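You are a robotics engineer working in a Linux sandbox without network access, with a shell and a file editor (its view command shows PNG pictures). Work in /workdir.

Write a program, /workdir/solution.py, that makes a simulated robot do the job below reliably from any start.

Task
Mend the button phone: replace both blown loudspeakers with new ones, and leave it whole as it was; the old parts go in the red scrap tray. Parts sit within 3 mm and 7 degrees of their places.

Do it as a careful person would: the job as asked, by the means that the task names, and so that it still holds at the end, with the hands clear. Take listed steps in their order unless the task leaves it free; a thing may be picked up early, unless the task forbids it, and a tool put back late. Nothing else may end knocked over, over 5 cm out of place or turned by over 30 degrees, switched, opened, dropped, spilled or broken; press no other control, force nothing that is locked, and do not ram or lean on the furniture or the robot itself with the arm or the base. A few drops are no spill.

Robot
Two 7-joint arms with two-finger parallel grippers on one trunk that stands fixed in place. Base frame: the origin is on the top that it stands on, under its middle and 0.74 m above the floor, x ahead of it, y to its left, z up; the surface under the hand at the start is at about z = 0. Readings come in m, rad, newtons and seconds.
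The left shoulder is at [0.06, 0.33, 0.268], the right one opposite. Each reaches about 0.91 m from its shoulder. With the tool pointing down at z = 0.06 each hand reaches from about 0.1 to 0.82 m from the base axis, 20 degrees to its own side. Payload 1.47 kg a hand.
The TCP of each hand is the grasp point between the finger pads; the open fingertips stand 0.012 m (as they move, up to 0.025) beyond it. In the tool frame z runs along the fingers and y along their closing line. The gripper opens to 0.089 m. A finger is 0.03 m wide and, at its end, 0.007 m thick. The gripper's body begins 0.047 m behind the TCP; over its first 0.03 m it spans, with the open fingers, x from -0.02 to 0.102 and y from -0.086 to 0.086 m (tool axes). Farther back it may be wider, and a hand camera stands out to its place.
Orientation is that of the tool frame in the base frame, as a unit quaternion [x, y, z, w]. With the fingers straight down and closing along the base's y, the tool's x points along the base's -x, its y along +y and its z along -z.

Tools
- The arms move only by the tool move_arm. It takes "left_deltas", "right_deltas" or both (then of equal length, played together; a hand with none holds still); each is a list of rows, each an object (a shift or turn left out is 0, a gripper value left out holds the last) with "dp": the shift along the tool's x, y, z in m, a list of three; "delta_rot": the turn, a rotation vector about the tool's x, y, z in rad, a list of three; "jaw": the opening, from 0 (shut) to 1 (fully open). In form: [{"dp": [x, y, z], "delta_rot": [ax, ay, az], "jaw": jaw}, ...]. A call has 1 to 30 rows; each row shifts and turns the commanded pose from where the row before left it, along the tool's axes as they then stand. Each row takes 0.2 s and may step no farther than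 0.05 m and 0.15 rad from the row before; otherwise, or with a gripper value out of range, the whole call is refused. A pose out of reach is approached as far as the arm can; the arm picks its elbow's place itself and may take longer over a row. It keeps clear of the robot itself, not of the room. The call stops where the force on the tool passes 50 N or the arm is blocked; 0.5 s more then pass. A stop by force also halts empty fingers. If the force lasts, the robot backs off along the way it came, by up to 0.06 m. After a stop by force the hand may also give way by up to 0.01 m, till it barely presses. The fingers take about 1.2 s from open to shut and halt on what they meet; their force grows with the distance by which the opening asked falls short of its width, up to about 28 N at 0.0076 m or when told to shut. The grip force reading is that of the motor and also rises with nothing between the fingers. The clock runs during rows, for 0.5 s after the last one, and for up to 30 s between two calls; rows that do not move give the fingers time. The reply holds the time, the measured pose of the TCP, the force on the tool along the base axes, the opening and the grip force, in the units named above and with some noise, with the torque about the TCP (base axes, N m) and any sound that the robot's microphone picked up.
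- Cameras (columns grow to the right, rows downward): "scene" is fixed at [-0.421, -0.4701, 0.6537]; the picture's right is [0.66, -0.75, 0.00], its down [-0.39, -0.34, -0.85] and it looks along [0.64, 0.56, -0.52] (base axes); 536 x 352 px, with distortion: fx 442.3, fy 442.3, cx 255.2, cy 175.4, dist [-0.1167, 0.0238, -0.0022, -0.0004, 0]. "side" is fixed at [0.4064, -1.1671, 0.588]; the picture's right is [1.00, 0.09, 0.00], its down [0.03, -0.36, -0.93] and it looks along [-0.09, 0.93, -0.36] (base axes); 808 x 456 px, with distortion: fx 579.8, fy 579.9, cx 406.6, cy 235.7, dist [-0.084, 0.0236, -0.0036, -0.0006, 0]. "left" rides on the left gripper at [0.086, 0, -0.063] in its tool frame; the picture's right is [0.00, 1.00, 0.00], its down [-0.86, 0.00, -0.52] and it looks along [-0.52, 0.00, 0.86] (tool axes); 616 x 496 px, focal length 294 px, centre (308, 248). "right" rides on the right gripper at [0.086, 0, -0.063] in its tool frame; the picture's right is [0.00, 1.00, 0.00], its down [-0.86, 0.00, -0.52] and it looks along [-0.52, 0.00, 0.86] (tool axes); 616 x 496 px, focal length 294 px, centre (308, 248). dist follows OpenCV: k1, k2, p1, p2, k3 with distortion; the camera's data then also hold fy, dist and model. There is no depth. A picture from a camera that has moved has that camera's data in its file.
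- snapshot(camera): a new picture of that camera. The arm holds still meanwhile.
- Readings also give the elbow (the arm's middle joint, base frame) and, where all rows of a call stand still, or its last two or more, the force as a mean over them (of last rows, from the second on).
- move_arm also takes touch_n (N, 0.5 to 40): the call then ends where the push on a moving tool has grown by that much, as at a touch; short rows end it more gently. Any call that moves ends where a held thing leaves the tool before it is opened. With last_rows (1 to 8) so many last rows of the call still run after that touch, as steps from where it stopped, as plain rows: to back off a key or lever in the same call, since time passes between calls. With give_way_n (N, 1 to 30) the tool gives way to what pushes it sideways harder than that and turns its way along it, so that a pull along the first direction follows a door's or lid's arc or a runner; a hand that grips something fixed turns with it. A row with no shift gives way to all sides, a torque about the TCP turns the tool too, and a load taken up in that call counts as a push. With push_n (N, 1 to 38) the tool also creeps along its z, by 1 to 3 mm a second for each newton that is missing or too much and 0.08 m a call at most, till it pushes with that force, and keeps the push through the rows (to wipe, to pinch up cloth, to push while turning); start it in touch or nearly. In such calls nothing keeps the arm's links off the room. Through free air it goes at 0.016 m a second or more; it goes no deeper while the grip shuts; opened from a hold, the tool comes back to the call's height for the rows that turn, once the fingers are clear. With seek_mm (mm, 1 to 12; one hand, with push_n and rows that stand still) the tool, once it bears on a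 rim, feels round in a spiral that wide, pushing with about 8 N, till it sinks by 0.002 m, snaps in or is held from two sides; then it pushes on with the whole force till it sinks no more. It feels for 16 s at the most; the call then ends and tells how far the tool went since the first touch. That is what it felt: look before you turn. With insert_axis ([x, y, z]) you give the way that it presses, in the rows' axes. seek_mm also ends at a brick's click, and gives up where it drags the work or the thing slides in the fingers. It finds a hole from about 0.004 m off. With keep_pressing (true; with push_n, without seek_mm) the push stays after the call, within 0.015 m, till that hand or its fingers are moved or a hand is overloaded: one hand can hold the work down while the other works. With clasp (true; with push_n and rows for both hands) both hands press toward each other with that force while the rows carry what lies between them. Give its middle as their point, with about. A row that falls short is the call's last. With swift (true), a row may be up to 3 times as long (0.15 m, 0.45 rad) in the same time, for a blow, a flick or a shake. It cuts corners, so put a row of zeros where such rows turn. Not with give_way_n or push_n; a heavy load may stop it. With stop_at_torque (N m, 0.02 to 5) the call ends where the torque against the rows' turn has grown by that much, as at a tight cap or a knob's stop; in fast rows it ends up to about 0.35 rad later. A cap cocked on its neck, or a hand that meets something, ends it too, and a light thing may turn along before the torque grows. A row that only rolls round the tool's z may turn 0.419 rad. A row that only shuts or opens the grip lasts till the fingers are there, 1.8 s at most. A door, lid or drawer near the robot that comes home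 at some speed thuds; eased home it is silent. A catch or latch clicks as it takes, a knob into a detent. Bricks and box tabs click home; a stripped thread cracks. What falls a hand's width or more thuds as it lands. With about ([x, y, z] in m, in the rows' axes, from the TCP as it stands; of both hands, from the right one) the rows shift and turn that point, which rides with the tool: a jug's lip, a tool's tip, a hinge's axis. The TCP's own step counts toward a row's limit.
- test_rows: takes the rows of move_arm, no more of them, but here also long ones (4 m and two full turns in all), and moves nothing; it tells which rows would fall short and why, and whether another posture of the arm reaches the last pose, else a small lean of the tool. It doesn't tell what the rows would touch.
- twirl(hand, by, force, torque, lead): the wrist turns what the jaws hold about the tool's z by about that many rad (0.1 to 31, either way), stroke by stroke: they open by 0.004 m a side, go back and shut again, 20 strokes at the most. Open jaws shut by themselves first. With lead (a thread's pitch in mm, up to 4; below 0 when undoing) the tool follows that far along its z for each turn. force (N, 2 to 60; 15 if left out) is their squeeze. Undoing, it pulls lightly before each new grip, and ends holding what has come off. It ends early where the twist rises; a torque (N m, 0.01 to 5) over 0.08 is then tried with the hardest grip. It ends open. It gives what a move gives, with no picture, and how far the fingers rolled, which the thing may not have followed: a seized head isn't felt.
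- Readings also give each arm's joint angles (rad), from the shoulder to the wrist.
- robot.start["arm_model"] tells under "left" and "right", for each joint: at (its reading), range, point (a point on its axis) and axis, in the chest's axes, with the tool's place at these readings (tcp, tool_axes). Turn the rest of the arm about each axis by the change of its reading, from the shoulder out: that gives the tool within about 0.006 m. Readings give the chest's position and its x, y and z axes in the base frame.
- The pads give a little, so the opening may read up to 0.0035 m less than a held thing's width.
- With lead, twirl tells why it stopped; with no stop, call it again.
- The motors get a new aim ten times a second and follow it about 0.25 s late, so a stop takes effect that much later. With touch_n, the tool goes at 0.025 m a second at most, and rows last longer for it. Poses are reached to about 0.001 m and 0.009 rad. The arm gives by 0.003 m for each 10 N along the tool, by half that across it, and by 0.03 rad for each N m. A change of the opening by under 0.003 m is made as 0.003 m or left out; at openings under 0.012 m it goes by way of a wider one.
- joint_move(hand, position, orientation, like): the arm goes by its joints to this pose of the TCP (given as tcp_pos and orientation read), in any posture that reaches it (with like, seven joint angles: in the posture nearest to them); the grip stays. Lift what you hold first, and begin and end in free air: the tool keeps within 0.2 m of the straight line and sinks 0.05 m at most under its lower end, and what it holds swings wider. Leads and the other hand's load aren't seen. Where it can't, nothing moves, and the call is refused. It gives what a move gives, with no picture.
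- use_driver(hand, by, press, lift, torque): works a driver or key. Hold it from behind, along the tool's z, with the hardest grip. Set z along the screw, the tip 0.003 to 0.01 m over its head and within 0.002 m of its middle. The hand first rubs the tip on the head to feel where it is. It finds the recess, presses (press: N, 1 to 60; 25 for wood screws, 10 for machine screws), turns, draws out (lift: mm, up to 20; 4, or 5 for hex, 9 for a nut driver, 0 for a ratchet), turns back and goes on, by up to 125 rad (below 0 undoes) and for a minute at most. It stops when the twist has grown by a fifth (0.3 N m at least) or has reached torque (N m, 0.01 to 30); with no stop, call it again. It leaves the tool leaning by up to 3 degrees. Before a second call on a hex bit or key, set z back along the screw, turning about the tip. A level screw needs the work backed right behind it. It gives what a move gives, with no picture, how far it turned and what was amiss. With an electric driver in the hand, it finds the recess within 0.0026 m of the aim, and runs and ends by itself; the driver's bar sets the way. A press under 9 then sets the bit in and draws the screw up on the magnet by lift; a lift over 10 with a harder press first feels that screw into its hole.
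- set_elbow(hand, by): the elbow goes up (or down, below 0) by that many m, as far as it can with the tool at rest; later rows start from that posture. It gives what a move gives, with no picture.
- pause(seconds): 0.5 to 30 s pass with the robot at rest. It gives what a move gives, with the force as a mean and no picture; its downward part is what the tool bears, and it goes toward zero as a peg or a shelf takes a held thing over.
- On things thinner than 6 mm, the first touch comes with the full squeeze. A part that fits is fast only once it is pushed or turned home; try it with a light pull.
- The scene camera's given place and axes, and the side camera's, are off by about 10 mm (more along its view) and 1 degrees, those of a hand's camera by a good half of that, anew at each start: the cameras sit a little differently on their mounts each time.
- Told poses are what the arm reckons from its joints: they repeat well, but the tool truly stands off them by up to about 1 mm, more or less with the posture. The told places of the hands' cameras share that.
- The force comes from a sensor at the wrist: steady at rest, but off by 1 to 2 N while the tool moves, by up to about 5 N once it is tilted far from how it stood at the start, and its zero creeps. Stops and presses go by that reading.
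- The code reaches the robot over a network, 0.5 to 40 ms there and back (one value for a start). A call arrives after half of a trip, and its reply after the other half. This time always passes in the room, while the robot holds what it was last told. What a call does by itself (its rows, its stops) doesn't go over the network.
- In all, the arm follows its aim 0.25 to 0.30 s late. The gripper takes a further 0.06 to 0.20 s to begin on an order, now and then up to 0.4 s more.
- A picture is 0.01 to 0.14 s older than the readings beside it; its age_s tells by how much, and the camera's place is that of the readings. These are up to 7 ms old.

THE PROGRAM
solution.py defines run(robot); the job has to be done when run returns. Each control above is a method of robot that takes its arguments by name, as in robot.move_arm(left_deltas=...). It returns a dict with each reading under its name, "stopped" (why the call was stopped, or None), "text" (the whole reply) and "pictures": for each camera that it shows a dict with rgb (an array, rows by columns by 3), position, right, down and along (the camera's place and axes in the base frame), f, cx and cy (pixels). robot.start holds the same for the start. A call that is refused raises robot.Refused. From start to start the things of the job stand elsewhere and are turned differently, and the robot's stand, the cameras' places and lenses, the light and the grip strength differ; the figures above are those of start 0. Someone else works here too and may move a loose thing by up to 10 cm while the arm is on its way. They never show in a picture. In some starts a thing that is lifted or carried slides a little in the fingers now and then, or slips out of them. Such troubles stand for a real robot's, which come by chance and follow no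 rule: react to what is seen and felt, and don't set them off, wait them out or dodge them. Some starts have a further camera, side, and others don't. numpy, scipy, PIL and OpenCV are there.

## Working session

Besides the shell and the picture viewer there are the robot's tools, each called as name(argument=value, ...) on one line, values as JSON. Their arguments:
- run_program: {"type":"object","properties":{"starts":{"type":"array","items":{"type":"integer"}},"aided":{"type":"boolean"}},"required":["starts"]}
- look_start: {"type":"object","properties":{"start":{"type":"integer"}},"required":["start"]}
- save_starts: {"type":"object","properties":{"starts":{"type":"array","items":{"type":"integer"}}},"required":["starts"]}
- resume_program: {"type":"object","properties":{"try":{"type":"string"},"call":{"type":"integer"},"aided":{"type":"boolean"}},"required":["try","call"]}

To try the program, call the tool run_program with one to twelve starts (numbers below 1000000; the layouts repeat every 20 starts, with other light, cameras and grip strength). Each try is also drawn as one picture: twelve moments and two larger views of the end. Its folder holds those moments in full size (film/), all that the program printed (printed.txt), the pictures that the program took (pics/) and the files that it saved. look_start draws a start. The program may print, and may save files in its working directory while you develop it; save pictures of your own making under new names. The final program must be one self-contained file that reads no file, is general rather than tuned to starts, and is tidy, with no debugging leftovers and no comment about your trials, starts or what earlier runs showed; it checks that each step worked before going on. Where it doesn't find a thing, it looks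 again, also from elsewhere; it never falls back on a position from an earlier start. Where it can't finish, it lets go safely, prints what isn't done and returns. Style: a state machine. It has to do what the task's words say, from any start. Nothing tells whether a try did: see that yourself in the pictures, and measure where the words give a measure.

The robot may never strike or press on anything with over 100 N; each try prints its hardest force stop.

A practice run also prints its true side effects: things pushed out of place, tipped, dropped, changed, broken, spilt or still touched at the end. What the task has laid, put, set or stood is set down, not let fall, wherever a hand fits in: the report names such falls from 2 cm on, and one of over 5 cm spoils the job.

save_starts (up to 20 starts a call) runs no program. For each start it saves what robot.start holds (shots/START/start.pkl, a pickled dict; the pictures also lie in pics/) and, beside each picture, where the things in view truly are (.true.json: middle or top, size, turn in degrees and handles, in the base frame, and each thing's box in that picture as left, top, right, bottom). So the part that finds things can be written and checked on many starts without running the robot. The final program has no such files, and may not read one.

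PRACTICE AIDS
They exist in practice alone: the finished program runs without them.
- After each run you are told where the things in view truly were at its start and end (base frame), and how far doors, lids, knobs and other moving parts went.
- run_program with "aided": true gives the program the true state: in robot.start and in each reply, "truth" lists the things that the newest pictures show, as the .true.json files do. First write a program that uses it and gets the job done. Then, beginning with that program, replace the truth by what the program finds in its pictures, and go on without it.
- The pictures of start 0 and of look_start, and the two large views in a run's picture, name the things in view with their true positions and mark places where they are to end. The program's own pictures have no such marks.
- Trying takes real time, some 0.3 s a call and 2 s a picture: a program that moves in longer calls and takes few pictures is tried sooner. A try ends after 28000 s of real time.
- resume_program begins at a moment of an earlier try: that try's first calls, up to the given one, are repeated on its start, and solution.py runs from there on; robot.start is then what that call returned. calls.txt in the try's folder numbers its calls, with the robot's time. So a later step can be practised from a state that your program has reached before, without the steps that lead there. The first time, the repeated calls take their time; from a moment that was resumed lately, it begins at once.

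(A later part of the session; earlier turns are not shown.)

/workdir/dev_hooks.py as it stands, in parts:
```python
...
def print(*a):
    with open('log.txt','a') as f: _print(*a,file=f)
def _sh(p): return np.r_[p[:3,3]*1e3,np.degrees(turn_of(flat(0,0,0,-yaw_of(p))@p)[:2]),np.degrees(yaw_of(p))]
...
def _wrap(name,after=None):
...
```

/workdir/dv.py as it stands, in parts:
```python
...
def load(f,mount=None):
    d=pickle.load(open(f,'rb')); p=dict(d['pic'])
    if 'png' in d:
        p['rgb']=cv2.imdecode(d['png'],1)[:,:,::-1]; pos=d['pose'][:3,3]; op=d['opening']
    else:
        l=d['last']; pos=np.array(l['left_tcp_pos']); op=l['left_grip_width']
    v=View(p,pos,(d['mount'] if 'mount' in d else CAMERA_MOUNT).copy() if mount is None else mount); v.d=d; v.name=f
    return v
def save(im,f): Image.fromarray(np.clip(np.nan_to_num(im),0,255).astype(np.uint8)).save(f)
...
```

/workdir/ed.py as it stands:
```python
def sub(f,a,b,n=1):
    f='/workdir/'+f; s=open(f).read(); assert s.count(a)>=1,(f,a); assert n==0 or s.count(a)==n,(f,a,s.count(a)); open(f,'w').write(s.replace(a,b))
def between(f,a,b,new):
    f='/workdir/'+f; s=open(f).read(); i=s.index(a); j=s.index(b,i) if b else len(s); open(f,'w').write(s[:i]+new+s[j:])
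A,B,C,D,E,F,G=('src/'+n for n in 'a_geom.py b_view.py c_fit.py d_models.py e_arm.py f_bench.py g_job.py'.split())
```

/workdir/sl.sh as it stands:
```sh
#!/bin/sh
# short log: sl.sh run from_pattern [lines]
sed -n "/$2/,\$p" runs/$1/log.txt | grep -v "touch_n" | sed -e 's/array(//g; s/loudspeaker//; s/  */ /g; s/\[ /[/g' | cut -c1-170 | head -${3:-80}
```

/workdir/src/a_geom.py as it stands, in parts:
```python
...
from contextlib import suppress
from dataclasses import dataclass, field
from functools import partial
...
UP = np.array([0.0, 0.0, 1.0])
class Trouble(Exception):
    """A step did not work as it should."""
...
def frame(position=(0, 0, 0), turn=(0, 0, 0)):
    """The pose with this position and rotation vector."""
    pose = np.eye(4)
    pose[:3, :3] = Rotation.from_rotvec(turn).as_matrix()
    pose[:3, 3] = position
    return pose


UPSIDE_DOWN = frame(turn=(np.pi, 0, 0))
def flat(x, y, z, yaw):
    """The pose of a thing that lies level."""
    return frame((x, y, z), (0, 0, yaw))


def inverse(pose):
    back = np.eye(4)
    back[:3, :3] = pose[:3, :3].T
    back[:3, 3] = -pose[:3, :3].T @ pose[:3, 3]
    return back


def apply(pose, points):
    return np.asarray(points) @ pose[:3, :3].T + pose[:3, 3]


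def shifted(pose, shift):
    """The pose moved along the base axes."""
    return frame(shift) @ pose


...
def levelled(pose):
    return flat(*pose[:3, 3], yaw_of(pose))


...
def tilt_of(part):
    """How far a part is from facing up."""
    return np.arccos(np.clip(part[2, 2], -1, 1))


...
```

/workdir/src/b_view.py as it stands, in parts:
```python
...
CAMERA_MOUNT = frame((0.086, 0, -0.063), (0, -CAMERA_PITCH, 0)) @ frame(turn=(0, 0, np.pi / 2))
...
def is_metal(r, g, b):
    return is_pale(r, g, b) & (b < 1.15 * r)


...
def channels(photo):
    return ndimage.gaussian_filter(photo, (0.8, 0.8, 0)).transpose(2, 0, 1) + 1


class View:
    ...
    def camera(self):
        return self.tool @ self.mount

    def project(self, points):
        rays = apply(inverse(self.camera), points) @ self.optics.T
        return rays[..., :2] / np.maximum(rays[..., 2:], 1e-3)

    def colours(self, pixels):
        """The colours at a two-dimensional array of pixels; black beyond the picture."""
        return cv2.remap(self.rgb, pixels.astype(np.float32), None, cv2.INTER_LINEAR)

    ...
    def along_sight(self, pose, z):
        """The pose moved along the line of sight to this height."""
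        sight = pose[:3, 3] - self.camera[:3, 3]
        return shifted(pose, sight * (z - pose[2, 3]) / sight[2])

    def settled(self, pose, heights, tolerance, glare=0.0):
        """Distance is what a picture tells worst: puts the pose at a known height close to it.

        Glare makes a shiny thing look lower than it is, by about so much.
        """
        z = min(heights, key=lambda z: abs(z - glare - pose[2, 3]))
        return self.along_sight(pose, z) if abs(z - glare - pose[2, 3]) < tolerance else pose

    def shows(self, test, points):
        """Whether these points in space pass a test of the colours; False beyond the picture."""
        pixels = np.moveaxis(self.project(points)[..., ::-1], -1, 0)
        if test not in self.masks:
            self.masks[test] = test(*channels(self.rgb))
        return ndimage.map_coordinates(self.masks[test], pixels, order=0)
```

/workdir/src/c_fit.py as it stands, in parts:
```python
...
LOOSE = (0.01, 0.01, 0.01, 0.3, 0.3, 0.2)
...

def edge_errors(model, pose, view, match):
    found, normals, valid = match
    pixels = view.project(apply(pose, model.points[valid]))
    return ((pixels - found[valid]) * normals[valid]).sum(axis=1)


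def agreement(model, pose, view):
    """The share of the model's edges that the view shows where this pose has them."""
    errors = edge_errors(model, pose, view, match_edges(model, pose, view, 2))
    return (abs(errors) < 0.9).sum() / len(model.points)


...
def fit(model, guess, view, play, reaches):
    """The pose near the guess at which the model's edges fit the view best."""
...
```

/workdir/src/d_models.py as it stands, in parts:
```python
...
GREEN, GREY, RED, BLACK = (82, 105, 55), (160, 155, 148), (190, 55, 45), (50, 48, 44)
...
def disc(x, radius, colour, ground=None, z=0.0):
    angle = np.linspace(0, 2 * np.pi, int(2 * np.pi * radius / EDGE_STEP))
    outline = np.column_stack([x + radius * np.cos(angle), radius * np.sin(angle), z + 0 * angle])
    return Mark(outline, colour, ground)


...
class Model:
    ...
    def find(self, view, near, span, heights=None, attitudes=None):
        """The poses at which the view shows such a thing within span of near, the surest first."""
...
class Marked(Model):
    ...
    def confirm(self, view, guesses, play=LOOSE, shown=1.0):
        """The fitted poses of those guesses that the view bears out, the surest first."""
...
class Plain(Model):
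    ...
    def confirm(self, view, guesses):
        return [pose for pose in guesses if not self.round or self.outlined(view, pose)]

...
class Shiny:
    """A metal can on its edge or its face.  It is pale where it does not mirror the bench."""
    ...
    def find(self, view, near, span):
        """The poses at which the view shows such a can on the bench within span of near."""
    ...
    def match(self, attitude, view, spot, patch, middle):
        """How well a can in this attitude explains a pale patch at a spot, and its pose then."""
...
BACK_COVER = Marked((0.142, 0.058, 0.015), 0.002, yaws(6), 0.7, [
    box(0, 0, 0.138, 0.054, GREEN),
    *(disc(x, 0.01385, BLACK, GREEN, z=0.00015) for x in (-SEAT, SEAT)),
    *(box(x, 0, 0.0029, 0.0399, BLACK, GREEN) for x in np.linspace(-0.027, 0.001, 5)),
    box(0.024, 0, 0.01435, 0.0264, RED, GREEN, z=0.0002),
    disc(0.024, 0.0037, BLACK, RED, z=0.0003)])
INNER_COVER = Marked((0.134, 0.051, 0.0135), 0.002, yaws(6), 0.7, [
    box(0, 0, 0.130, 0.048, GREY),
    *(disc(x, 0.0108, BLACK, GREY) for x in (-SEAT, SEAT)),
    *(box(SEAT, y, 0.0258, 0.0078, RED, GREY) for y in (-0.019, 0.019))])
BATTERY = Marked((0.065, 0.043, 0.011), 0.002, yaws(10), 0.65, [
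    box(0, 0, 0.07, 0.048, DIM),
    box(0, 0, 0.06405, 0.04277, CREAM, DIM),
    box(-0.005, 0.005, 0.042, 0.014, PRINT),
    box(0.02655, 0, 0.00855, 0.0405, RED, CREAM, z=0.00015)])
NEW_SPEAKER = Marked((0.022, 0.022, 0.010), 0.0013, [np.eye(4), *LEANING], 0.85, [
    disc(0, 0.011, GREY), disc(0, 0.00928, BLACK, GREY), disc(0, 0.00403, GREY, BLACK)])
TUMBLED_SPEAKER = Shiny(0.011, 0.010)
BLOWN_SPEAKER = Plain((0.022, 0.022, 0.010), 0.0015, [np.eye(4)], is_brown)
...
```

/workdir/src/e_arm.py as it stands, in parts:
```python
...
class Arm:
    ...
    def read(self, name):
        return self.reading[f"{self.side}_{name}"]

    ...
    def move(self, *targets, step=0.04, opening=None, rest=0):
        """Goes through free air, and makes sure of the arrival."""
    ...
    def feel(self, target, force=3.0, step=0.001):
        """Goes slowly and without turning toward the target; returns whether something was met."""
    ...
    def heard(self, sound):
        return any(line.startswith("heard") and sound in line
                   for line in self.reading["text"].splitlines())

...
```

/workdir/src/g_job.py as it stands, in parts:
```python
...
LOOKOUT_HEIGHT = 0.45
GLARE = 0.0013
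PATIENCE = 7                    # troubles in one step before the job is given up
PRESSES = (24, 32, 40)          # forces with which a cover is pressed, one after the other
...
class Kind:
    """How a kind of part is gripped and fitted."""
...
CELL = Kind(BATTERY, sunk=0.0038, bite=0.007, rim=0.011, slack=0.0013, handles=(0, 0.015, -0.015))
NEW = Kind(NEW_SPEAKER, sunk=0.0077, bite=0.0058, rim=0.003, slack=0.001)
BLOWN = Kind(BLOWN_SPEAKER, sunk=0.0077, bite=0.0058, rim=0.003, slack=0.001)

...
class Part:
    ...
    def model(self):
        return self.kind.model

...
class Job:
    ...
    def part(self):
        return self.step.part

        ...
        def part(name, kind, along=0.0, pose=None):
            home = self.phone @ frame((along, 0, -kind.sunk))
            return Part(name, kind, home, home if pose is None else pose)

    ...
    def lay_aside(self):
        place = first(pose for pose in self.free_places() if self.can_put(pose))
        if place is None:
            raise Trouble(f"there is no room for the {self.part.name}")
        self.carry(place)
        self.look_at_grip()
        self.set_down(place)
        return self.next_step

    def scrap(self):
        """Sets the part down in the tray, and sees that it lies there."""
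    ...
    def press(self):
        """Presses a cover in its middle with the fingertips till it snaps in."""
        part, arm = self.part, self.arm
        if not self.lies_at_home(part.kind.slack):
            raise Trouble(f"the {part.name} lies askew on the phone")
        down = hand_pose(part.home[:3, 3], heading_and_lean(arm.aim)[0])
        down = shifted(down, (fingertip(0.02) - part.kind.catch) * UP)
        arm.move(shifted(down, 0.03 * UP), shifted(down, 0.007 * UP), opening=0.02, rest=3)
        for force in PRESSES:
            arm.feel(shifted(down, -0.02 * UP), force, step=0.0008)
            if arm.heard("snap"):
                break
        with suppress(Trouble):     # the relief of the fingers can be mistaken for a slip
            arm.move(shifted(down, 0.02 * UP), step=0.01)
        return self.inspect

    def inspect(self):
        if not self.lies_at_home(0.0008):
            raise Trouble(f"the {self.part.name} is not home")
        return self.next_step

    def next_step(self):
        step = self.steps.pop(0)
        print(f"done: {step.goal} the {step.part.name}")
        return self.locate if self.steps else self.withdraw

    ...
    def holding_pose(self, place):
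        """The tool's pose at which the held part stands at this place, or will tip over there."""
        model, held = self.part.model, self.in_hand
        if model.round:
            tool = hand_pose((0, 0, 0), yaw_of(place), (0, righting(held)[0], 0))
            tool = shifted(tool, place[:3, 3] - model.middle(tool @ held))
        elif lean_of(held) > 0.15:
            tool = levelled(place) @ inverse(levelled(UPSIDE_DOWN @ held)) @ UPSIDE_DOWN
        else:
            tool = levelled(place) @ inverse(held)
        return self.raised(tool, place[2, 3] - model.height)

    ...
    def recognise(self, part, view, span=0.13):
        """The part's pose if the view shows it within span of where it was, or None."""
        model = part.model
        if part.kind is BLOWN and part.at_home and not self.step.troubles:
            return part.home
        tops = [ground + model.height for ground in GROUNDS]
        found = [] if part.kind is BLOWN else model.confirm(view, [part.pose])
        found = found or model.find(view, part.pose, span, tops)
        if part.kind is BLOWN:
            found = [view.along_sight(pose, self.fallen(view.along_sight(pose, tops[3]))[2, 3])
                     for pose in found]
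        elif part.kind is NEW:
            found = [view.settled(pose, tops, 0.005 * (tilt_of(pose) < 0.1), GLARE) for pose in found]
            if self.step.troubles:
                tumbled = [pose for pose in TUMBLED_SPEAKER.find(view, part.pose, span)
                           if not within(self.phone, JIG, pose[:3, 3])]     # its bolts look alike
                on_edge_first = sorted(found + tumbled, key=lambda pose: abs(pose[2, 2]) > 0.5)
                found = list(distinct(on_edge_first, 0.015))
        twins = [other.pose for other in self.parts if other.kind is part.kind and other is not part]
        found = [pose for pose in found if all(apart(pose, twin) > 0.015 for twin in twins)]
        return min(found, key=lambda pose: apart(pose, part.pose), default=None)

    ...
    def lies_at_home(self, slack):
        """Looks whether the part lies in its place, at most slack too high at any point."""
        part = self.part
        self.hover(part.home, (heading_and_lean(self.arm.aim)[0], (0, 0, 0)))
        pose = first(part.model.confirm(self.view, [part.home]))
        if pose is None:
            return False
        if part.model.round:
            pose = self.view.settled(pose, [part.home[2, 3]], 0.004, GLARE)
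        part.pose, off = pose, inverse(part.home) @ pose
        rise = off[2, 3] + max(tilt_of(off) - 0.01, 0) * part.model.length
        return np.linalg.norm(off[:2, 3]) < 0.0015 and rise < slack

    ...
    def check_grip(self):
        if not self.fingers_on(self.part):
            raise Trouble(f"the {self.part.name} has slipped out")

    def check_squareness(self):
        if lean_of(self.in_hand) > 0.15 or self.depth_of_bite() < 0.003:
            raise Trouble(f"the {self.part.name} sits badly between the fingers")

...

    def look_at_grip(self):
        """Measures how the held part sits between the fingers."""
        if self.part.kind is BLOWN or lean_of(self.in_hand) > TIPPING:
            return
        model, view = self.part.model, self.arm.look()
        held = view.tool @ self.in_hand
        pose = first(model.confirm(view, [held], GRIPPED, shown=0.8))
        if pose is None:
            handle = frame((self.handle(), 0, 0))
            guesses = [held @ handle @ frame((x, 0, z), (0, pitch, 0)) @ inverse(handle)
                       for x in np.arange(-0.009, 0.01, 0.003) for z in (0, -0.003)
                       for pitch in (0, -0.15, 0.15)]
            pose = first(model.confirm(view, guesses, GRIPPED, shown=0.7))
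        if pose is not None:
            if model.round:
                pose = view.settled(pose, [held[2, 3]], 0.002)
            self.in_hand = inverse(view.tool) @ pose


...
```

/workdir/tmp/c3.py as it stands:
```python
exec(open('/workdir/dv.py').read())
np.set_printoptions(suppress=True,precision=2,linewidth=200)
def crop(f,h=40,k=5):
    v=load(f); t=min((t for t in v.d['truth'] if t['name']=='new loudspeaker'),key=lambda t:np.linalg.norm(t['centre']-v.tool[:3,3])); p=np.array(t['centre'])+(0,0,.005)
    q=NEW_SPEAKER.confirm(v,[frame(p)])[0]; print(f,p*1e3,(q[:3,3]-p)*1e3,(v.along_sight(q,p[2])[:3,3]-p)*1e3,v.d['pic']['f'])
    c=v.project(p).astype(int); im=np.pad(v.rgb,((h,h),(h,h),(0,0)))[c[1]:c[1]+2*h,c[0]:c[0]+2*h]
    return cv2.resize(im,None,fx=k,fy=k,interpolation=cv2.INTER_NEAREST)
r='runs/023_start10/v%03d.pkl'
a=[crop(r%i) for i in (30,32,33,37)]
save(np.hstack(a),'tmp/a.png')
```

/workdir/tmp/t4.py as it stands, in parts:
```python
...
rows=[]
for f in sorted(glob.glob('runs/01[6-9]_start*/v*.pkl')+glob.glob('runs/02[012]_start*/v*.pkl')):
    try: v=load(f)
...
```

View /workdir/tmp/a.png

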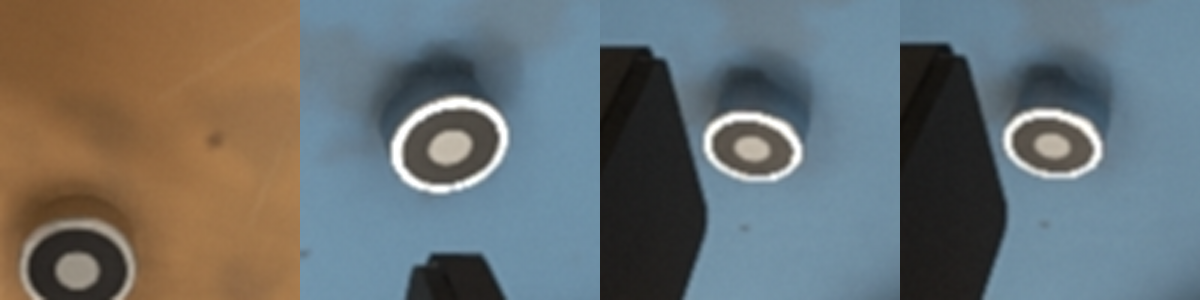

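```bash
cd /workdir && sed -i 's/q=NEW_SPEAKER.confirm(v,\[frame(p)\])\[0\]/q=fit(NEW_SPEAKER,frame(p),v,LOOSE,(4,3,2,2))/' tmp/c3.py && cat >> tmp/c3.py <<'E'
for run,ids in (('023_start10',(30,32,33,37)),('023_start9',(33,34,39)),('021_start0',(13,))):
  for i in ids:
    v=load(f'runs/{run}/v{i:03d}.pkl'); t=min((t for t in v.d['truth'] if t['name']=='new loudspeaker'),key=lambda t:np.linalg.norm(t['centre']-v.tool[:3,3])); p=np.array(t['centre'])+(0,0,.005)
    if run[:3]=='021': p=np.array([.397,.078,.01])
    q=v.along_sight(fit(NEW_SPEAKER,frame(p),v,LOOSE,(4,3,2,2)),p[2])
    rs=np.arange(0.002,.0131,.0005)
    print(run,i,np.array([v.colours(v.project(apply(q,disc(0,r,None).outline))[None])[0,:,1].mean() for r in rs]).astype(int))
print(rs*1e3)
E
python tmp/c3.py
```

```text
runs/023_start10/v030.pkl [143. -88.  10.] [ 0.3  -1.38  2.99] [0.24 0.12 0.  ] 293.5
runs/023_start10/v032.pkl [143. -88.  10.] [ 0.27 -1.02  2.2 ] [ 1.46 -0.11  0.  ] 293.5
runs/023_start10/v033.pkl [275. 110.  59.] [ 0.66 -0.74  1.61] [0.57 1.13 0.  ] 293.5
runs/023_start10/v037.pkl [275. 324.  10.] [0.64 0.51 1.55] [0.07 1.36 0.  ] 293.5
023_start10 30 [ 93  94  97 100  46  18  24  25  25  26  26  26  26  25  19  57 106  93  78  63  60  61  62]
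023_start10 32 [125 127 133 136  57  22  27  29  29  29  29  29  29  26  23  65 100  93  86  79  73  74  75]
023_start10 33 [53 52 54 56 24 13 15 14 14 13 13 13 13 13  9 37 71 59 53 53 50 47 48]
023_start10 37 [115 115 120 120  64  38  43  45  45  45  46  46  46  39  31 142 240 194  84  61  59  62  64]
023_start9 33 [117 118 123 119  65  33  32  34  34  34  34  34  33  31  41  88 119 108  91  77  70  71  72]
023_start9 34 [38 39 40 40 15  6  7  7  7  7  7  6  6  5  7 41 56 50 49 50 47 45 44]
023_start9 39 [46 46 47 45 18  6  7  7  7  7  7  7  6  5 10 44 57 63 65 60 52 48 45]
021_start0 13 [185 187 185 168 130  92  76  74  76  76  76  75  76 100 160 224 249 233 183 138 117 113 113]
[ 2.   2.5  3.   3.5  4.   4.5  5.   5.5  6.   6.5  7.   7.5  8.   8.5  9.   9.5 10.  10.5 11.  11.5 12.  12.5 13. ]
```

View /workdir/tmp/a.png

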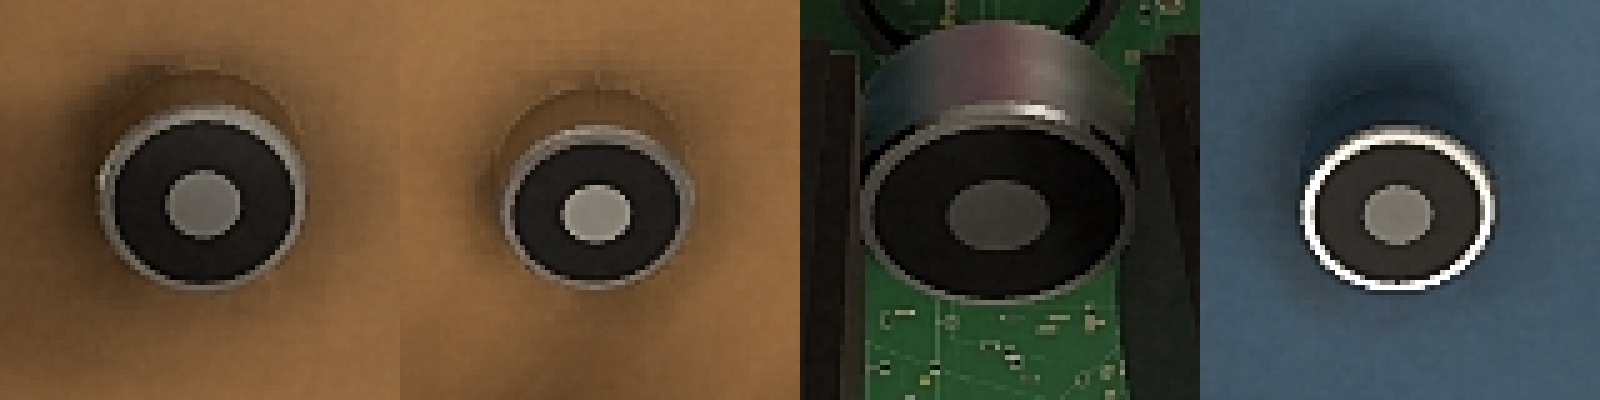

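```bash
cd /workdir && cat > tmp/t5.py <<'E'
exec(open('/workdir/dv.py').read())
np.set_printoptions(suppress=True,precision=2,linewidth=200)
rows=[];names=[]
for f in sorted(glob.glob('runs/01[6-9]_start*/v*.pkl')+glob.glob('runs/02[0123]_start*/v*.pkl')):
    try: v=load(f)
    except Exception: continue
    d=v.d
    if v.tool[2,3]>.15 or d.get('phone') is None or np.allclose(v.mount,CAMERA_MOUNT) or '019_start16' in f: continue
    for t in d.get('truth') or []:
        if t['name']!='new loudspeaker' or t['tilt']>0 or t['centre'][2] not in (.005,.013,.033): continue
        c=np.array(t['centre'])+(0,0,.005)
        if np.linalg.norm(c-v.camera[:3,3])>.19: continue
        P=NEW_SPEAKER.confirm(v,[frame(c)]) or NEW_SPEAKER.find(v,frame(c),.01,attitudes=[np.eye(4)])
        if not P: continue
        q=levelled(v.along_sight(P[0],c[2])); row=[]
        rgb=v.rgb.copy()
        for g in (1,1.6,2.2):
            v.rgb=(255*(rgb/255)**g).astype(np.float32)
            for r0,sg in ((.004,-1),(.0093,1)):
                rs=np.arange(r0-.0012,r0+.00121,.00005); U=disc(0,.01,None).outline[1:]*100
                pr=v.colours(v.project(apply(q,U[:,None]*rs[:,None]))).mean(2)
                px=np.linalg.norm(c-v.camera[:3,3])/294; k=int(round(px/.00005))
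                st=sg*(pr[:,2*k:]-pr[:,:-2*k]).mean(0); i=np.clip(st.argmax(),1,len(st)-2)
                w=np.maximum(st-.7*st.max(),0); row.append(1e3*(w@rs[k:-k])/w.sum())
        v.rgb=rgb
        rows.append(row+[np.median(v.colours(v.project(apply(q,disc(0,.0101,None).outline))[None])[0,:,1]),1e3*(P[0][2,3]-c[2])]); names.append(f.split('/')[1][4:])
R=np.array(rows); names=np.array(names); print(len(R),R.mean(0),R.std(0))
for n in sorted(set(names)): print(n,(names==n).sum(),R[names==n].mean(0))
for j in (0,2,4):
    for w in (0,.3,.6,1): x=R[:,j+1]+w*R[:,j]; print(j,w,(100*x.std()/x.mean()).round(2),100*(np.percentile(x,[0,2,98,100])/x.mean()-1))
E
python tmp/t5.py
```

```text
252 [  3.96   9.25   3.9    9.3    3.86   9.35 147.9   -0.24] [ 0.05  0.1   0.03  0.09  0.02  0.08 51.09  1.37]
start0 89 [  4.     9.17   3.91   9.24   3.84   9.3  163.93  -1.31]
start1 7 [  4.02   9.19   3.92   9.27   3.84   9.34 143.04  -0.93]
start10 8 [  3.87   9.45   3.89   9.44   3.9    9.44 167.66   2.41]
start11 40 [  3.94   9.29   3.89   9.33   3.86   9.37 154.45   0.29]
start12 14 [  3.89   9.4    3.89   9.4    3.9    9.4  103.41   1.73]
start13 5 [  4.02   9.2    3.93   9.27   3.85   9.33 140.69  -1.32]
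start15 2 [  3.89   9.17   3.85   9.22   3.82   9.25 181.96  -1.74]
start16 1 [ 4.01  9.35  3.94  9.4   3.89  9.45 97.5   0.84]
start18 5 [  3.96   9.32   3.9    9.39   3.86   9.45 132.41   0.58]
start19 7 [  3.94   9.33   3.9    9.37   3.87   9.4  131.     0.74]
start2 16 [  3.97   9.25   3.92   9.3    3.87   9.34 145.22  -0.  ]
start3 7 [  4.03   9.19   3.93   9.26   3.86   9.33 121.99  -1.15]
start5 6 [  3.99   9.31   3.92   9.36   3.87   9.41 136.81   0.65]
start6 6 [  3.91   9.39   3.89   9.42   3.87   9.44 112.84   1.48]
start7 15 [  3.92   9.31   3.89   9.35   3.86   9.38 127.76   0.46]
start8 11 [  3.94   9.18   3.88   9.23   3.83   9.28 167.24  -1.43]
start9 13 [  3.9    9.34   3.88   9.36   3.87   9.39 118.31   1.01]
0 0 1.1 [-2.71 -1.8   2.13  2.65]
0 0.3 0.91 [-2.38 -1.61  1.71  2.1 ]
0 0.6 0.77 [-2.12 -1.52  1.39  1.69]
0 1 0.66 [-1.85 -1.47  1.05  1.33]
2 0 0.93 [-2.77 -1.67  1.66  2.02]
2 0.3 0.82 [-2.47 -1.59  1.46  1.73]
2 0.6 0.74 [-2.24 -1.56  1.3   1.56]
2 1 0.67 [-2.   -1.52  1.13  1.44]
4 0 0.86 [-2.78 -1.82  1.52  2.21]
4 0.3 0.8 [-2.53 -1.71  1.44  2.04]
4 0.6 0.75 [-2.33 -1.62  1.37  1.9 ]
4 1 0.71 [-2.11 -1.52  1.33  1.75]
```

```bash
cd /workdir && cat > tmp/s1.py <<'E'
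import glob,re,sys
for f in sorted(sum((glob.glob(f'runs/{r}_start*/log.txt') for r in sys.argv[1:]),[])):
    out=[];cur=None
    for l in open(f):
        m=re.match(r'\d+s (\w+) (\w+)',l)
        if m: cur=m.groups(); 
        if m and m[1]=='insert': out.append('|'+m[2][:3])
        if 'calibrate (' in l: out.append('z'+re.findall(r'-?\d+\.\d*',l)[2])
        if 'look_at_grip' in l and cur==('insert','new'): v=re.findall(r'-?\d+\.\d*',l); out.append(f'h{v[2]}')
        if 'off home' in l: out.append(re.findall(r'-?\d+\.\d*',l)[2])
    print(f[5:-8],' '.join(out)[:190])
E
python tmp/s1.py 017 018 019 023; ./sl.sh 023_start9 "insert inner" 26
```

```text
017_start1 z45.5 |new h-19. 0.4 |new h-17.8 0.8 |inn 1.4 |bat -0.1 |bac 1.3
017_start3 z45.4
017_start5 z45.8 |new h-19.7 1.2
017_start7 z45.5 |new h-18.6 2.2 2.8 0.9 |new h-19.2 1.2 |new h-18.8 3.2 2.5 1.4 2.7 h-18.7 3.6 1.6 2.9 4.1 h-18.7 3.3 3.3 1.5 3.8 |new h-19. 3.1 2.9 3.3 3.8 h-18.9 4. 1.3 |new h-19.3 1.3 1.3 1.4 4. h-
018_start16 z51.8
018_start19 z45.5 |new h-19.6 0.3 |new h-18.7 2. 0.3 |inn 1.1 |bat -0.3 |bac 1.3
018_start2 z45.8
018_start3 z45.7
018_start5 z46.4 |new h-19.8 0.2 |new h-19.6 0.4 |inn 1.6 |bat -0.4 |bac 1.3
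018_start8 z44.8 |new h-19.9 1.9 0.5 |new h-19.6 0.4 |inn 2.3 |bat 0.2 |bac 1.5
019_start13 z45.3 |new |new
019_start16 z66.3
019_start18 z45.6 |new h-20.6 0.6 |new h-19.1 2.2 2.4 2.9 0.4 |inn 1.2 |bat -0.4 |bac 1.7
019_start2 z45.2 |new |new h-19.4 2. 2. 3. 0.3 |new h-19.6 0.5 |inn 1.5 |bat 0.7 |bac 1.3
019_start3 z45.3 |new |new h-20.2 2.3 0.1 |new h-19.4 0.3 |inn 1.4 |bat 9.3 9.3 -0. |bac 1.2 |bac 1.3
019_start6 z46.2 |new h-19.4 2.6 2.7 3. 0.2 |new |new h-19.8 2.4 0.5 |inn 1.7 |bat -0.3 |bac 1.6
023_start10 z46.2 |new h-17.7 5. 5. 2.4 4.9 h-17.7 4.8 5. 2.2 4.7 h-17.7 3.9 4.8 4.9 4.9 |new h-16.8 4.9 4.9 2.4 5. h-16.8 3.7 5.1 4.3 5. h-16.8 2.3 4.9 4.4 5.
023_start12 z46.5 |new h-19.6 -0.5 |new h-19.8 0.5 |inn 0.9 |bat 8. 0.8 |bac 1.1
023_start9 z45.5 |new |new h-19.9 0.2 |new |new h-19.9 0.7 |inn 1. |inn 1.5 |bat -0.3 |bac 1.5
370s insert inner cover left
 look v042 [([0.274, 0.16, 0.054], -90.0, 0)]
 look_at_grip [48.2 0. -15.6 0.2 -0.5 -179.9]
 off home [0.6 0.3 1. -0.1 -0.2 0.2]
380s press inner cover left
 look v043 [([0.275, 0.16, 0.036], -90.0, 0)]
 lies_at_home (np.True_, [0. , 0.4, 2. , 0.3, 0.5, 0.1]))
389s inspect inner cover left
 look v044 [([0.275, 0.16, 0.035], -90.0, 0)]
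 lies_at_home (np.False_, [0.3, 0.3, 0.8, 0.1, 0.5, 0. ]))
trouble: the inner cover is not home
390s recover inner cover left
391s locate inner cover left
 look v045 [([0.275, 0.16, 0.035], -90.0, 0)]
 recognise ([274.7, 160.2, 42.3, -0.1, -0.1, -89.8]), 'home', [0.1, -0.3, 0.4, -0.1, -0.1, 0. ]))
397s grip inner cover left
 403.9 ['heard: pop'] [274.6 111.5 72.9] [-0.6, -0.3, -0.4] 0.0512
405s insert inner cover left
 look v046 [([0.275, 0.16, 0.055], -90.0, 0)]
 look_at_grip [-48.4 -0. -14.2 -0.2 0.5 -0.1]
 off home [-0.2 -0.5 1.5 0.1 0.2 0.1]
413s press inner cover left
 look v047 [([0.275, 0.16, 0.036], -90.0, 0)]
 lies_at_home (np.True_, [-0.4, -0.3, 1.7, 0. , -0.1, 0.1]))
422s inspect inner cover left
 look v048 [([0.275, 0.16, 0.035], -90.0, 0)]
```

```bash
cd /workdir && python - <<'E'
from ed import *
between(C,'def edge_errors','def agreement','''def edge_errors(model, pose, view, match):
    """How far the model's edges are off, less the bloom: blur makes all light patches wider."""
    found, normals, valid = match
    pixels = view.project(apply(pose, model.points[valid]))
    errors = ((pixels - found[valid]) * normals[valid]).sum(axis=1)
    lighter = np.sign((model.outside - model.inside)[valid].sum(axis=1))
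    return errors - lighter * (np.tanh(errors) @ lighter) / (len(errors) + 5)


''')
sub(D,"disc(0, 0.00928, BLACK, GREY), disc(0, 0.00403, GREY, BLACK)","disc(0, 0.00934, BLACK, GREY), disc(0, 0.0039, GREY, BLACK)")
E
cat > tmp/t6.py <<'E'
exec(open('/workdir/dv.py').read())
np.set_printoptions(suppress=True,precision=2,linewidth=200)
new=edge_errors
def old(model, pose, view, match):
    found, normals, valid = match
    return ((view.project(apply(pose, model.points[valid])) - found[valid]) * normals[valid]).sum(axis=1)
K={'new loudspeaker':(NEW_SPEAKER,{.005:.01,.013:.018,.033:.038}),'green back cover':(BACK_COVER,{.038:.0457,.008:.015,.007:.015}),'grey inner cover':(INNER_COVER,{.035:.0421,.007:.0135}),'thick phone battery':(BATTERY,{.006:.011,.005:.011,.036:.0419,.037:.0419})}
R={k:[] for k in K}
for f in sorted(glob.glob('runs/01[789]_start*/v*.pkl')+glob.glob('runs/02[0123]_start*/v*.pkl')):
    v=load(f); d=v.d
    if v.tool[2,3]>.15 or d.get('phone') is None or np.allclose(v.mount,CAMERA_MOUNT) or '_start16' in f or d['in_hand'] is not None: continue
    for t in d.get('truth') or []:
        if t['name'] not in K or t['tilt']>0: continue
        M,H=K[t['name']]
        if t['centre'][2] not in H: continue
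        c=np.append(t['centre'][:2],H[t['centre'][2]])
        if np.linalg.norm(c[:2]-v.tool[:2,3])>(.08 if M.round else .055): continue
        row=[]
        for edge_errors in (old,new):
            P=M.confirm(v,[flat(*c,np.radians(t['yaw']))]) or M.find(v,frame(c),.01,attitudes=[flat(0,0,0,np.radians(t['yaw']))])
            if P: row+=[1e3*np.linalg.norm(P[0][:2,3]-c[:2]),1e3*(P[0][2,3]-c[2]),np.degrees(tilt_of(P[0])),agreement(M,P[0],v)]
        if len(row)==8: R[t['name']].append(row)
        elif row: print('one only',f,t['name'])
for k,r in R.items():
    r=np.array(r); print(k,len(r)); print('  mean',r.mean(0)); print('  sd  ',r.std(0)); print('  min ',r.min(0)); print('  max ',r.max(0))
E
python tmp/t6.py
```

```text
new loudspeaker 210
  mean [ 1.24 -1.19  0.77  1.    0.65  0.15  0.68  1.  ]
  sd   [0.86 1.46 0.38 0.01 0.4  0.88 0.36 0.01]
  min  [ 0.11 -5.07  0.06  0.95  0.04 -2.38  0.03  0.95]
  max  [5.68 2.31 2.05 1.   2.75 2.11 1.95 1.  ]
green back cover 40
  mean [0.43 0.19 0.19 1.   0.44 0.1  0.18 1.  ]
  sd   [0.28 0.44 0.1  0.   0.25 0.41 0.1  0.  ]
  min  [ 0.07 -0.89  0.04  1.    0.02 -0.96  0.02  1.  ]
  max  [1.   1.22 0.42 1.   1.   1.02 0.42 1.  ]
grey inner cover 69
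  mean [0.39 0.19 0.24 1.   0.4  0.17 0.22 1.  ]
  sd   [0.24 0.46 0.13 0.   0.23 0.41 0.12 0.  ]
  min  [ 0.03 -0.95  0.01  1.    0.02 -0.84  0.04  1.  ]
  max  [0.93 1.25 0.54 1.   1.04 1.03 0.52 1.  ]
thick phone battery 39
  mean [ 0.54 -0.19  0.4   0.98  0.49 -0.31  0.44  0.98]
  sd   [0.32 0.51 0.29 0.04 0.34 0.71 0.3  0.04]
  min  [ 0.05 -1.16  0.03  0.82  0.06 -1.67  0.06  0.82]
  max  [1.36 1.   1.33 1.   1.4  0.98 1.54 1.  ]
```

```bash
cd /workdir && python - <<'E'
from ed import *
between(C,'def edge_errors','def agreement','''def edge_errors(model, pose, view, match):
    found, normals, valid = match
    pixels = view.project(apply(pose, model.points[valid]))
    errors = ((pixels - found[valid]) * normals[valid]).sum(axis=1)
    if model.round:     # blur widens all light patches, which would falsify so small a size
        lighter = np.sign((model.outside - model.inside)[valid].sum(axis=1))
        errors -= lighter * (np.tanh(errors) @ lighter) / (len(errors) + 5)
    return errors


''')
between(B,'    def settled','    def shows','''    def settled(self, pose, heights):
        """Distance is what a picture tells worst: puts a level pose at a known height near it."""
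        z = min(heights, key=lambda z: abs(z - pose[2, 3]))
        close = abs(z - pose[2, 3]) < 0.004 and tilt_of(pose) < 0.1
        return self.along_sight(pose, z) if close else pose

''')
sub(G,"view.settled(pose, tops, 0.005 * (tilt_of(pose) < 0.1), GLARE)","view.settled(pose, tops)")
sub(G,"self.view.settled(pose, [part.home[2, 3]], 0.004, GLARE)","self.view.settled(pose, [part.home[2, 3]])")
sub(G,"GLARE = 0.0013\n","")
sub(G,'''            if model.round:
                pose = view.settled(pose, [held[2, 3]], 0.002)
''','')
sub(G,'''                self.look_at_grip()
                self.check_squareness()
''','''                self.look_at_grip()
                self.check_squareness()
                if part.model.round:
                    self.feel_depth(home)
''')
sub(G,'''    def look_at_grip(self):''','''    def feel_depth(self, home):
        """Sets the held loudspeaker on the ring around its seat, which tells how deep it hangs."""
        arm = self.arm
        target = home @ frame((0, 0.003, self.part.kind.rim)) @ inverse(self.in_hand)
        arm.move(shifted(target, 0.004 * UP), step=0.01)
        met = arm.feel(shifted(target, -0.006 * UP))
        self.check_grip()
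        if not met:
            raise Trouble(f"the {self.part.name} does not meet the ring around its seat")
        sight = (self.in_hand - arm.mount)[:3, 3]
        self.in_hand = shifted(self.in_hand, sight * (arm.pose - target)[2, 3] / sight[2])
        arm.move(shifted(arm.aim, 0.002 * UP))

    def look_at_grip(self):''')
sub(G,"NEW = Kind(NEW_SPEAKER, sunk=0.0077, bite=0.0058, rim=0.003, slack=0.001)","NEW = Kind(NEW_SPEAKER, sunk=0.0077, bite=0.0058, rim=0.0025, slack=0.0007)")
sub(G,"BLOWN = Kind(BLOWN_SPEAKER, sunk=0.0077, bite=0.0058, rim=0.003, slack=0.001)","BLOWN = replace(NEW, model=BLOWN_SPEAKER)")
sub(A,"import dataclass, field","import dataclass, field, replace")
between(G,'        for force in PRESSES:','    def next_step','''        for force in PRESSES:
            arm.feel(shifted(down, -0.02 * UP), force, step=0.0008)
            snapped = arm.heard("snap")
            if snapped:
                break
        with suppress(Trouble):     # the relief of the fingers can be mistaken for a slip
            arm.move(shifted(down, 0.02 * UP), step=0.01)
        return self.inspect if snapped else partial(self.inspect, slack=0.0006)

    def inspect(self, slack=0.0015):
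        if not self.lies_at_home(slack):
            raise Trouble(f"the {self.part.name} is not home")
        return self.next_step

''')
E
cat >> dev_hooks.py <<'E'
_wrap('feel_depth',lambda s,r,*a:_sh(UPSIDE_DOWN@s.in_hand))
E
./sl.sh 023_start9 "DROP ('scr" 75; ./sl.sh 023_start12 "locate new" 22
```

```text
DROP ('scrap', 'blown ') free 1.0
trouble: the blown has slipped out
118s recover blown left
119s locate blown left
 look v018 [([0.275, 0.209, 0.033], -90.0, 0), ([0.275, -0.085, 0.011], -159.0, 90)]
 recognise ([276.3, -84.8, 10. , 0. , 0. , 0. ]), '', '')
 look v019 [([0.275, -0.085, 0.011], -159.0, 90)]
 recognise ([274.8, -83.3, 10. , 0. , 0. , 0. ]), '', '')
125s grip blown left
DROP ('scrap', 'blown ') here 0
trouble: the blown has slipped out
134s recover blown left
135s locate blown left
 look v020 [([0.284, -0.081, 0.011], -175.0, 90)]
 recognise ([284. , -78.9, 10. , 0. , 0. , 0. ]), '', '')
138s grip blown left
145s scrap blown left
 look v021 [([0.274, -0.192, 0.059], -177.0, 90)]
 find_tray [280.5 -227.8 12.5 0. 0. 90. ]
 set_down [280.5 -205.8 14. 0. 0. -90. ]
 look v022 [([0.278, -0.207, 0.015], -179.0, 90)]
done: scrap the blown 
156s locate blown left
 look v023 [([0.275, 0.209, 0.033], -90.0, 0)]
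 recognise ([274.9, 209.3, 37.8, 0. , 0. , -89.9]), 'home', [0., 0., 0., 0., 0., -0.]))
160s grip blown left
166s scrap blown left
 look v024 [([0.279, -0.25, 0.052], -90.0, 0)]
 find_tray [280.5 -227.8 12.5 0. 0. 90. ]
 set_down [280.5 -249.8 14. 0. 0. -90. ]
 look v025 [([0.281, -0.25, 0.009], -90.0, 0), ([0.278, -0.207, 0.015], -179.0, 90)]
done: scrap the blown 
180s locate new left
 look v026 [([0.153, 0.15, 0.005], -142.0, 0), ([0.187, -0.095, 0.013], -140.0, 0)]
 recognise ([186.8, -94. , 18. , 0.3, -0.2, 37.8]), '', '')
183s grip new left
DROP ('fit', 'new ') free 1.1
trouble: the new has slipped out
202s recover new left
203s locate new left
 look v027 [([0.153, 0.15, 0.005], -142.0, 0), ([0.275, -0.081, 0.005], 180.0, 0)]
 recognise ([275.3, -80.3, 10. , -0.6, -0.1, 0. ]), '', '')
207s grip new left
DROP ('fit', 'new ') home 0
trouble: the new has slipped out
222s recover new left
222s locate new left
 look v028 [([0.153, 0.15, 0.005], -142.0, 0), ([0.291, 0.103, 0.035], 167.0, 11)]
 recognise ([291.4, 102.1, 41.1, 6.6, -9.4, 112.2]), 'home', [9.2, 16.3, 3.3, 6.6, -9.4, -158. ]))
224s grip new left
DROP ('fit', 'new ') free 0.9
trouble: the new has slipped out
241s recover new left
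242s locate new left
 look v029 [([0.153, 0.15, 0.005], -142.0, 0), ([0.292, -0.078, 0.011], -153.0, 90)]
 recognise ([294.8, -82. , 10.5, -50.6, -30.8, 16. ]), '', '')
 look v030 [([0.153, 0.15, 0.005], -142.0, 0), ([0.292, -0.078, 0.011], -153.0, 90)]
 recognise None
252s seek new left
 look v031 [([0.153, 0.15, 0.005], -142.0, 0), ([0.292, -0.078, 0.011], -153.0, 90)]
 recognise ([294.9, -82.3, 11. , 127.3, 0. , 120. ]), '', '')
 look v032 [([0.153, 0.15, 0.005], -142.0, 0), ([0.292, -0.078, 0.011], -153.0, 90)]
 recognise ([295.3, -82.6, 11. , 127.3, 0. , 120. ]), '', '')
264s grip new left
271s insert new left
trouble: the new sits badly between the fingers
271s recover new left
272s lay_aside new left
 look_at_grip [4.6 -0. -22.5 -127.4 0. -180. ]
 set_down [432. -24. 10. 0. 0. 45.1]
done: lay aside the new 
287s locate new left
 look v033 [([0.153, 0.15, 0.005], -142.0, 0), ([0.427, -0.028, 0.005], -125.0, 0)]
 recognise ([427.5, -28.5, 10. , -0.6, -0.3, 93.1]), '', '')
291s grip new left
184s locate new left
 look v025 [([0.361, 0.014, 0.005], 125.0, 0), ([0.154, 0.052, 0.005], 47.0, 0)]
 recognise ([154.1, 51.6, 10. , 0.5, -0.4, 96.5]), '', '')
188s grip new left
trouble: the fingers missed the new 
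194s recover new left
195s locate new left
 look v026 [([0.361, 0.014, 0.005], 125.0, 0), ([0.109, 0.014, 0.005], 46.0, 0)]
 recognise ([108.1, 13.6, 10. , -0.5, 0.2, 59.7]), '', '')
 look v027 [([0.361, 0.014, 0.005], 125.0, 0), ([0.109, 0.014, 0.005], 46.0, 0)]
 recognise ([108.3, 13.2, 10. , -0.5, 0.1, 59.7]), '', '')
204s grip new left
DROP ('fit', 'new ') free 1.1
trouble: the new has slipped out
222s recover new left
223s locate new left
 look v028 [([0.361, 0.014, 0.005], 125.0, 0), ([0.276, 0.398, 0.005], 150.0, 0)]
 recognise ([276.1, 397.8, 10. , -0.3, -0.1, -0. ]), '', '')
227s grip new left
DROP ('fit', 'new ') home 0
trouble: the new has slipped out
247s recover new left
```

```bash
cd /workdir && cat > tmp/c3.py <<'E'
exec(open('/workdir/dv.py').read())
np.set_printoptions(suppress=True,precision=2,linewidth=200)
def crop(f,p,h=50,k=3):
    v=load(f); c=v.project(np.array(p)).astype(int); im=np.pad(v.rgb,((h,h),(h,h),(0,0)))[c[1]:c[1]+2*h,c[0]:c[0]+2*h]
    m=is_metal(*channels(im)); 
    return np.vstack([cv2.resize(x,None,fx=k,fy=k,interpolation=cv2.INTER_CUBIC) for x in (im,im*m[...,None])])
r='runs/023_start9/v%03d.pkl'
m=Shiny.match
def mm(self,att,view,spot,patch,middle):
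    r=m(self,att,view,spot,patch,middle); L.append((round(r[0],2),int(patch.sum()))); return r
Shiny.match=mm
for i in (29,30,31,32):
    L=[]; v=load(r%i); P=TUMBLED_SPEAKER.find(v,frame((.292,-.078,0)),.04); print(i,len(P),max(L,default=None),[ (p[:3,3],p[:3,2]) for p in NEW_SPEAKER.find(v,frame((.292,-.078,.01)),.04)])
save(np.hstack([crop(r%i,(.292,-.078,.011)) for i in (29,30,31,32)]),'tmp/a.png')
E
python tmp/c3.py
```

```text
29 0 None [(array([ 0.29, -0.08,  0.01]), array([-0.54,  0.67,  0.51]))]
30 0 None []
31 1 (np.float64(0.87), 156) []
32 1 (np.float64(0.86), 163) [(array([ 0.29, -0.08,  0.01]), array([-0.2 ,  0.43,  0.88]))]
```

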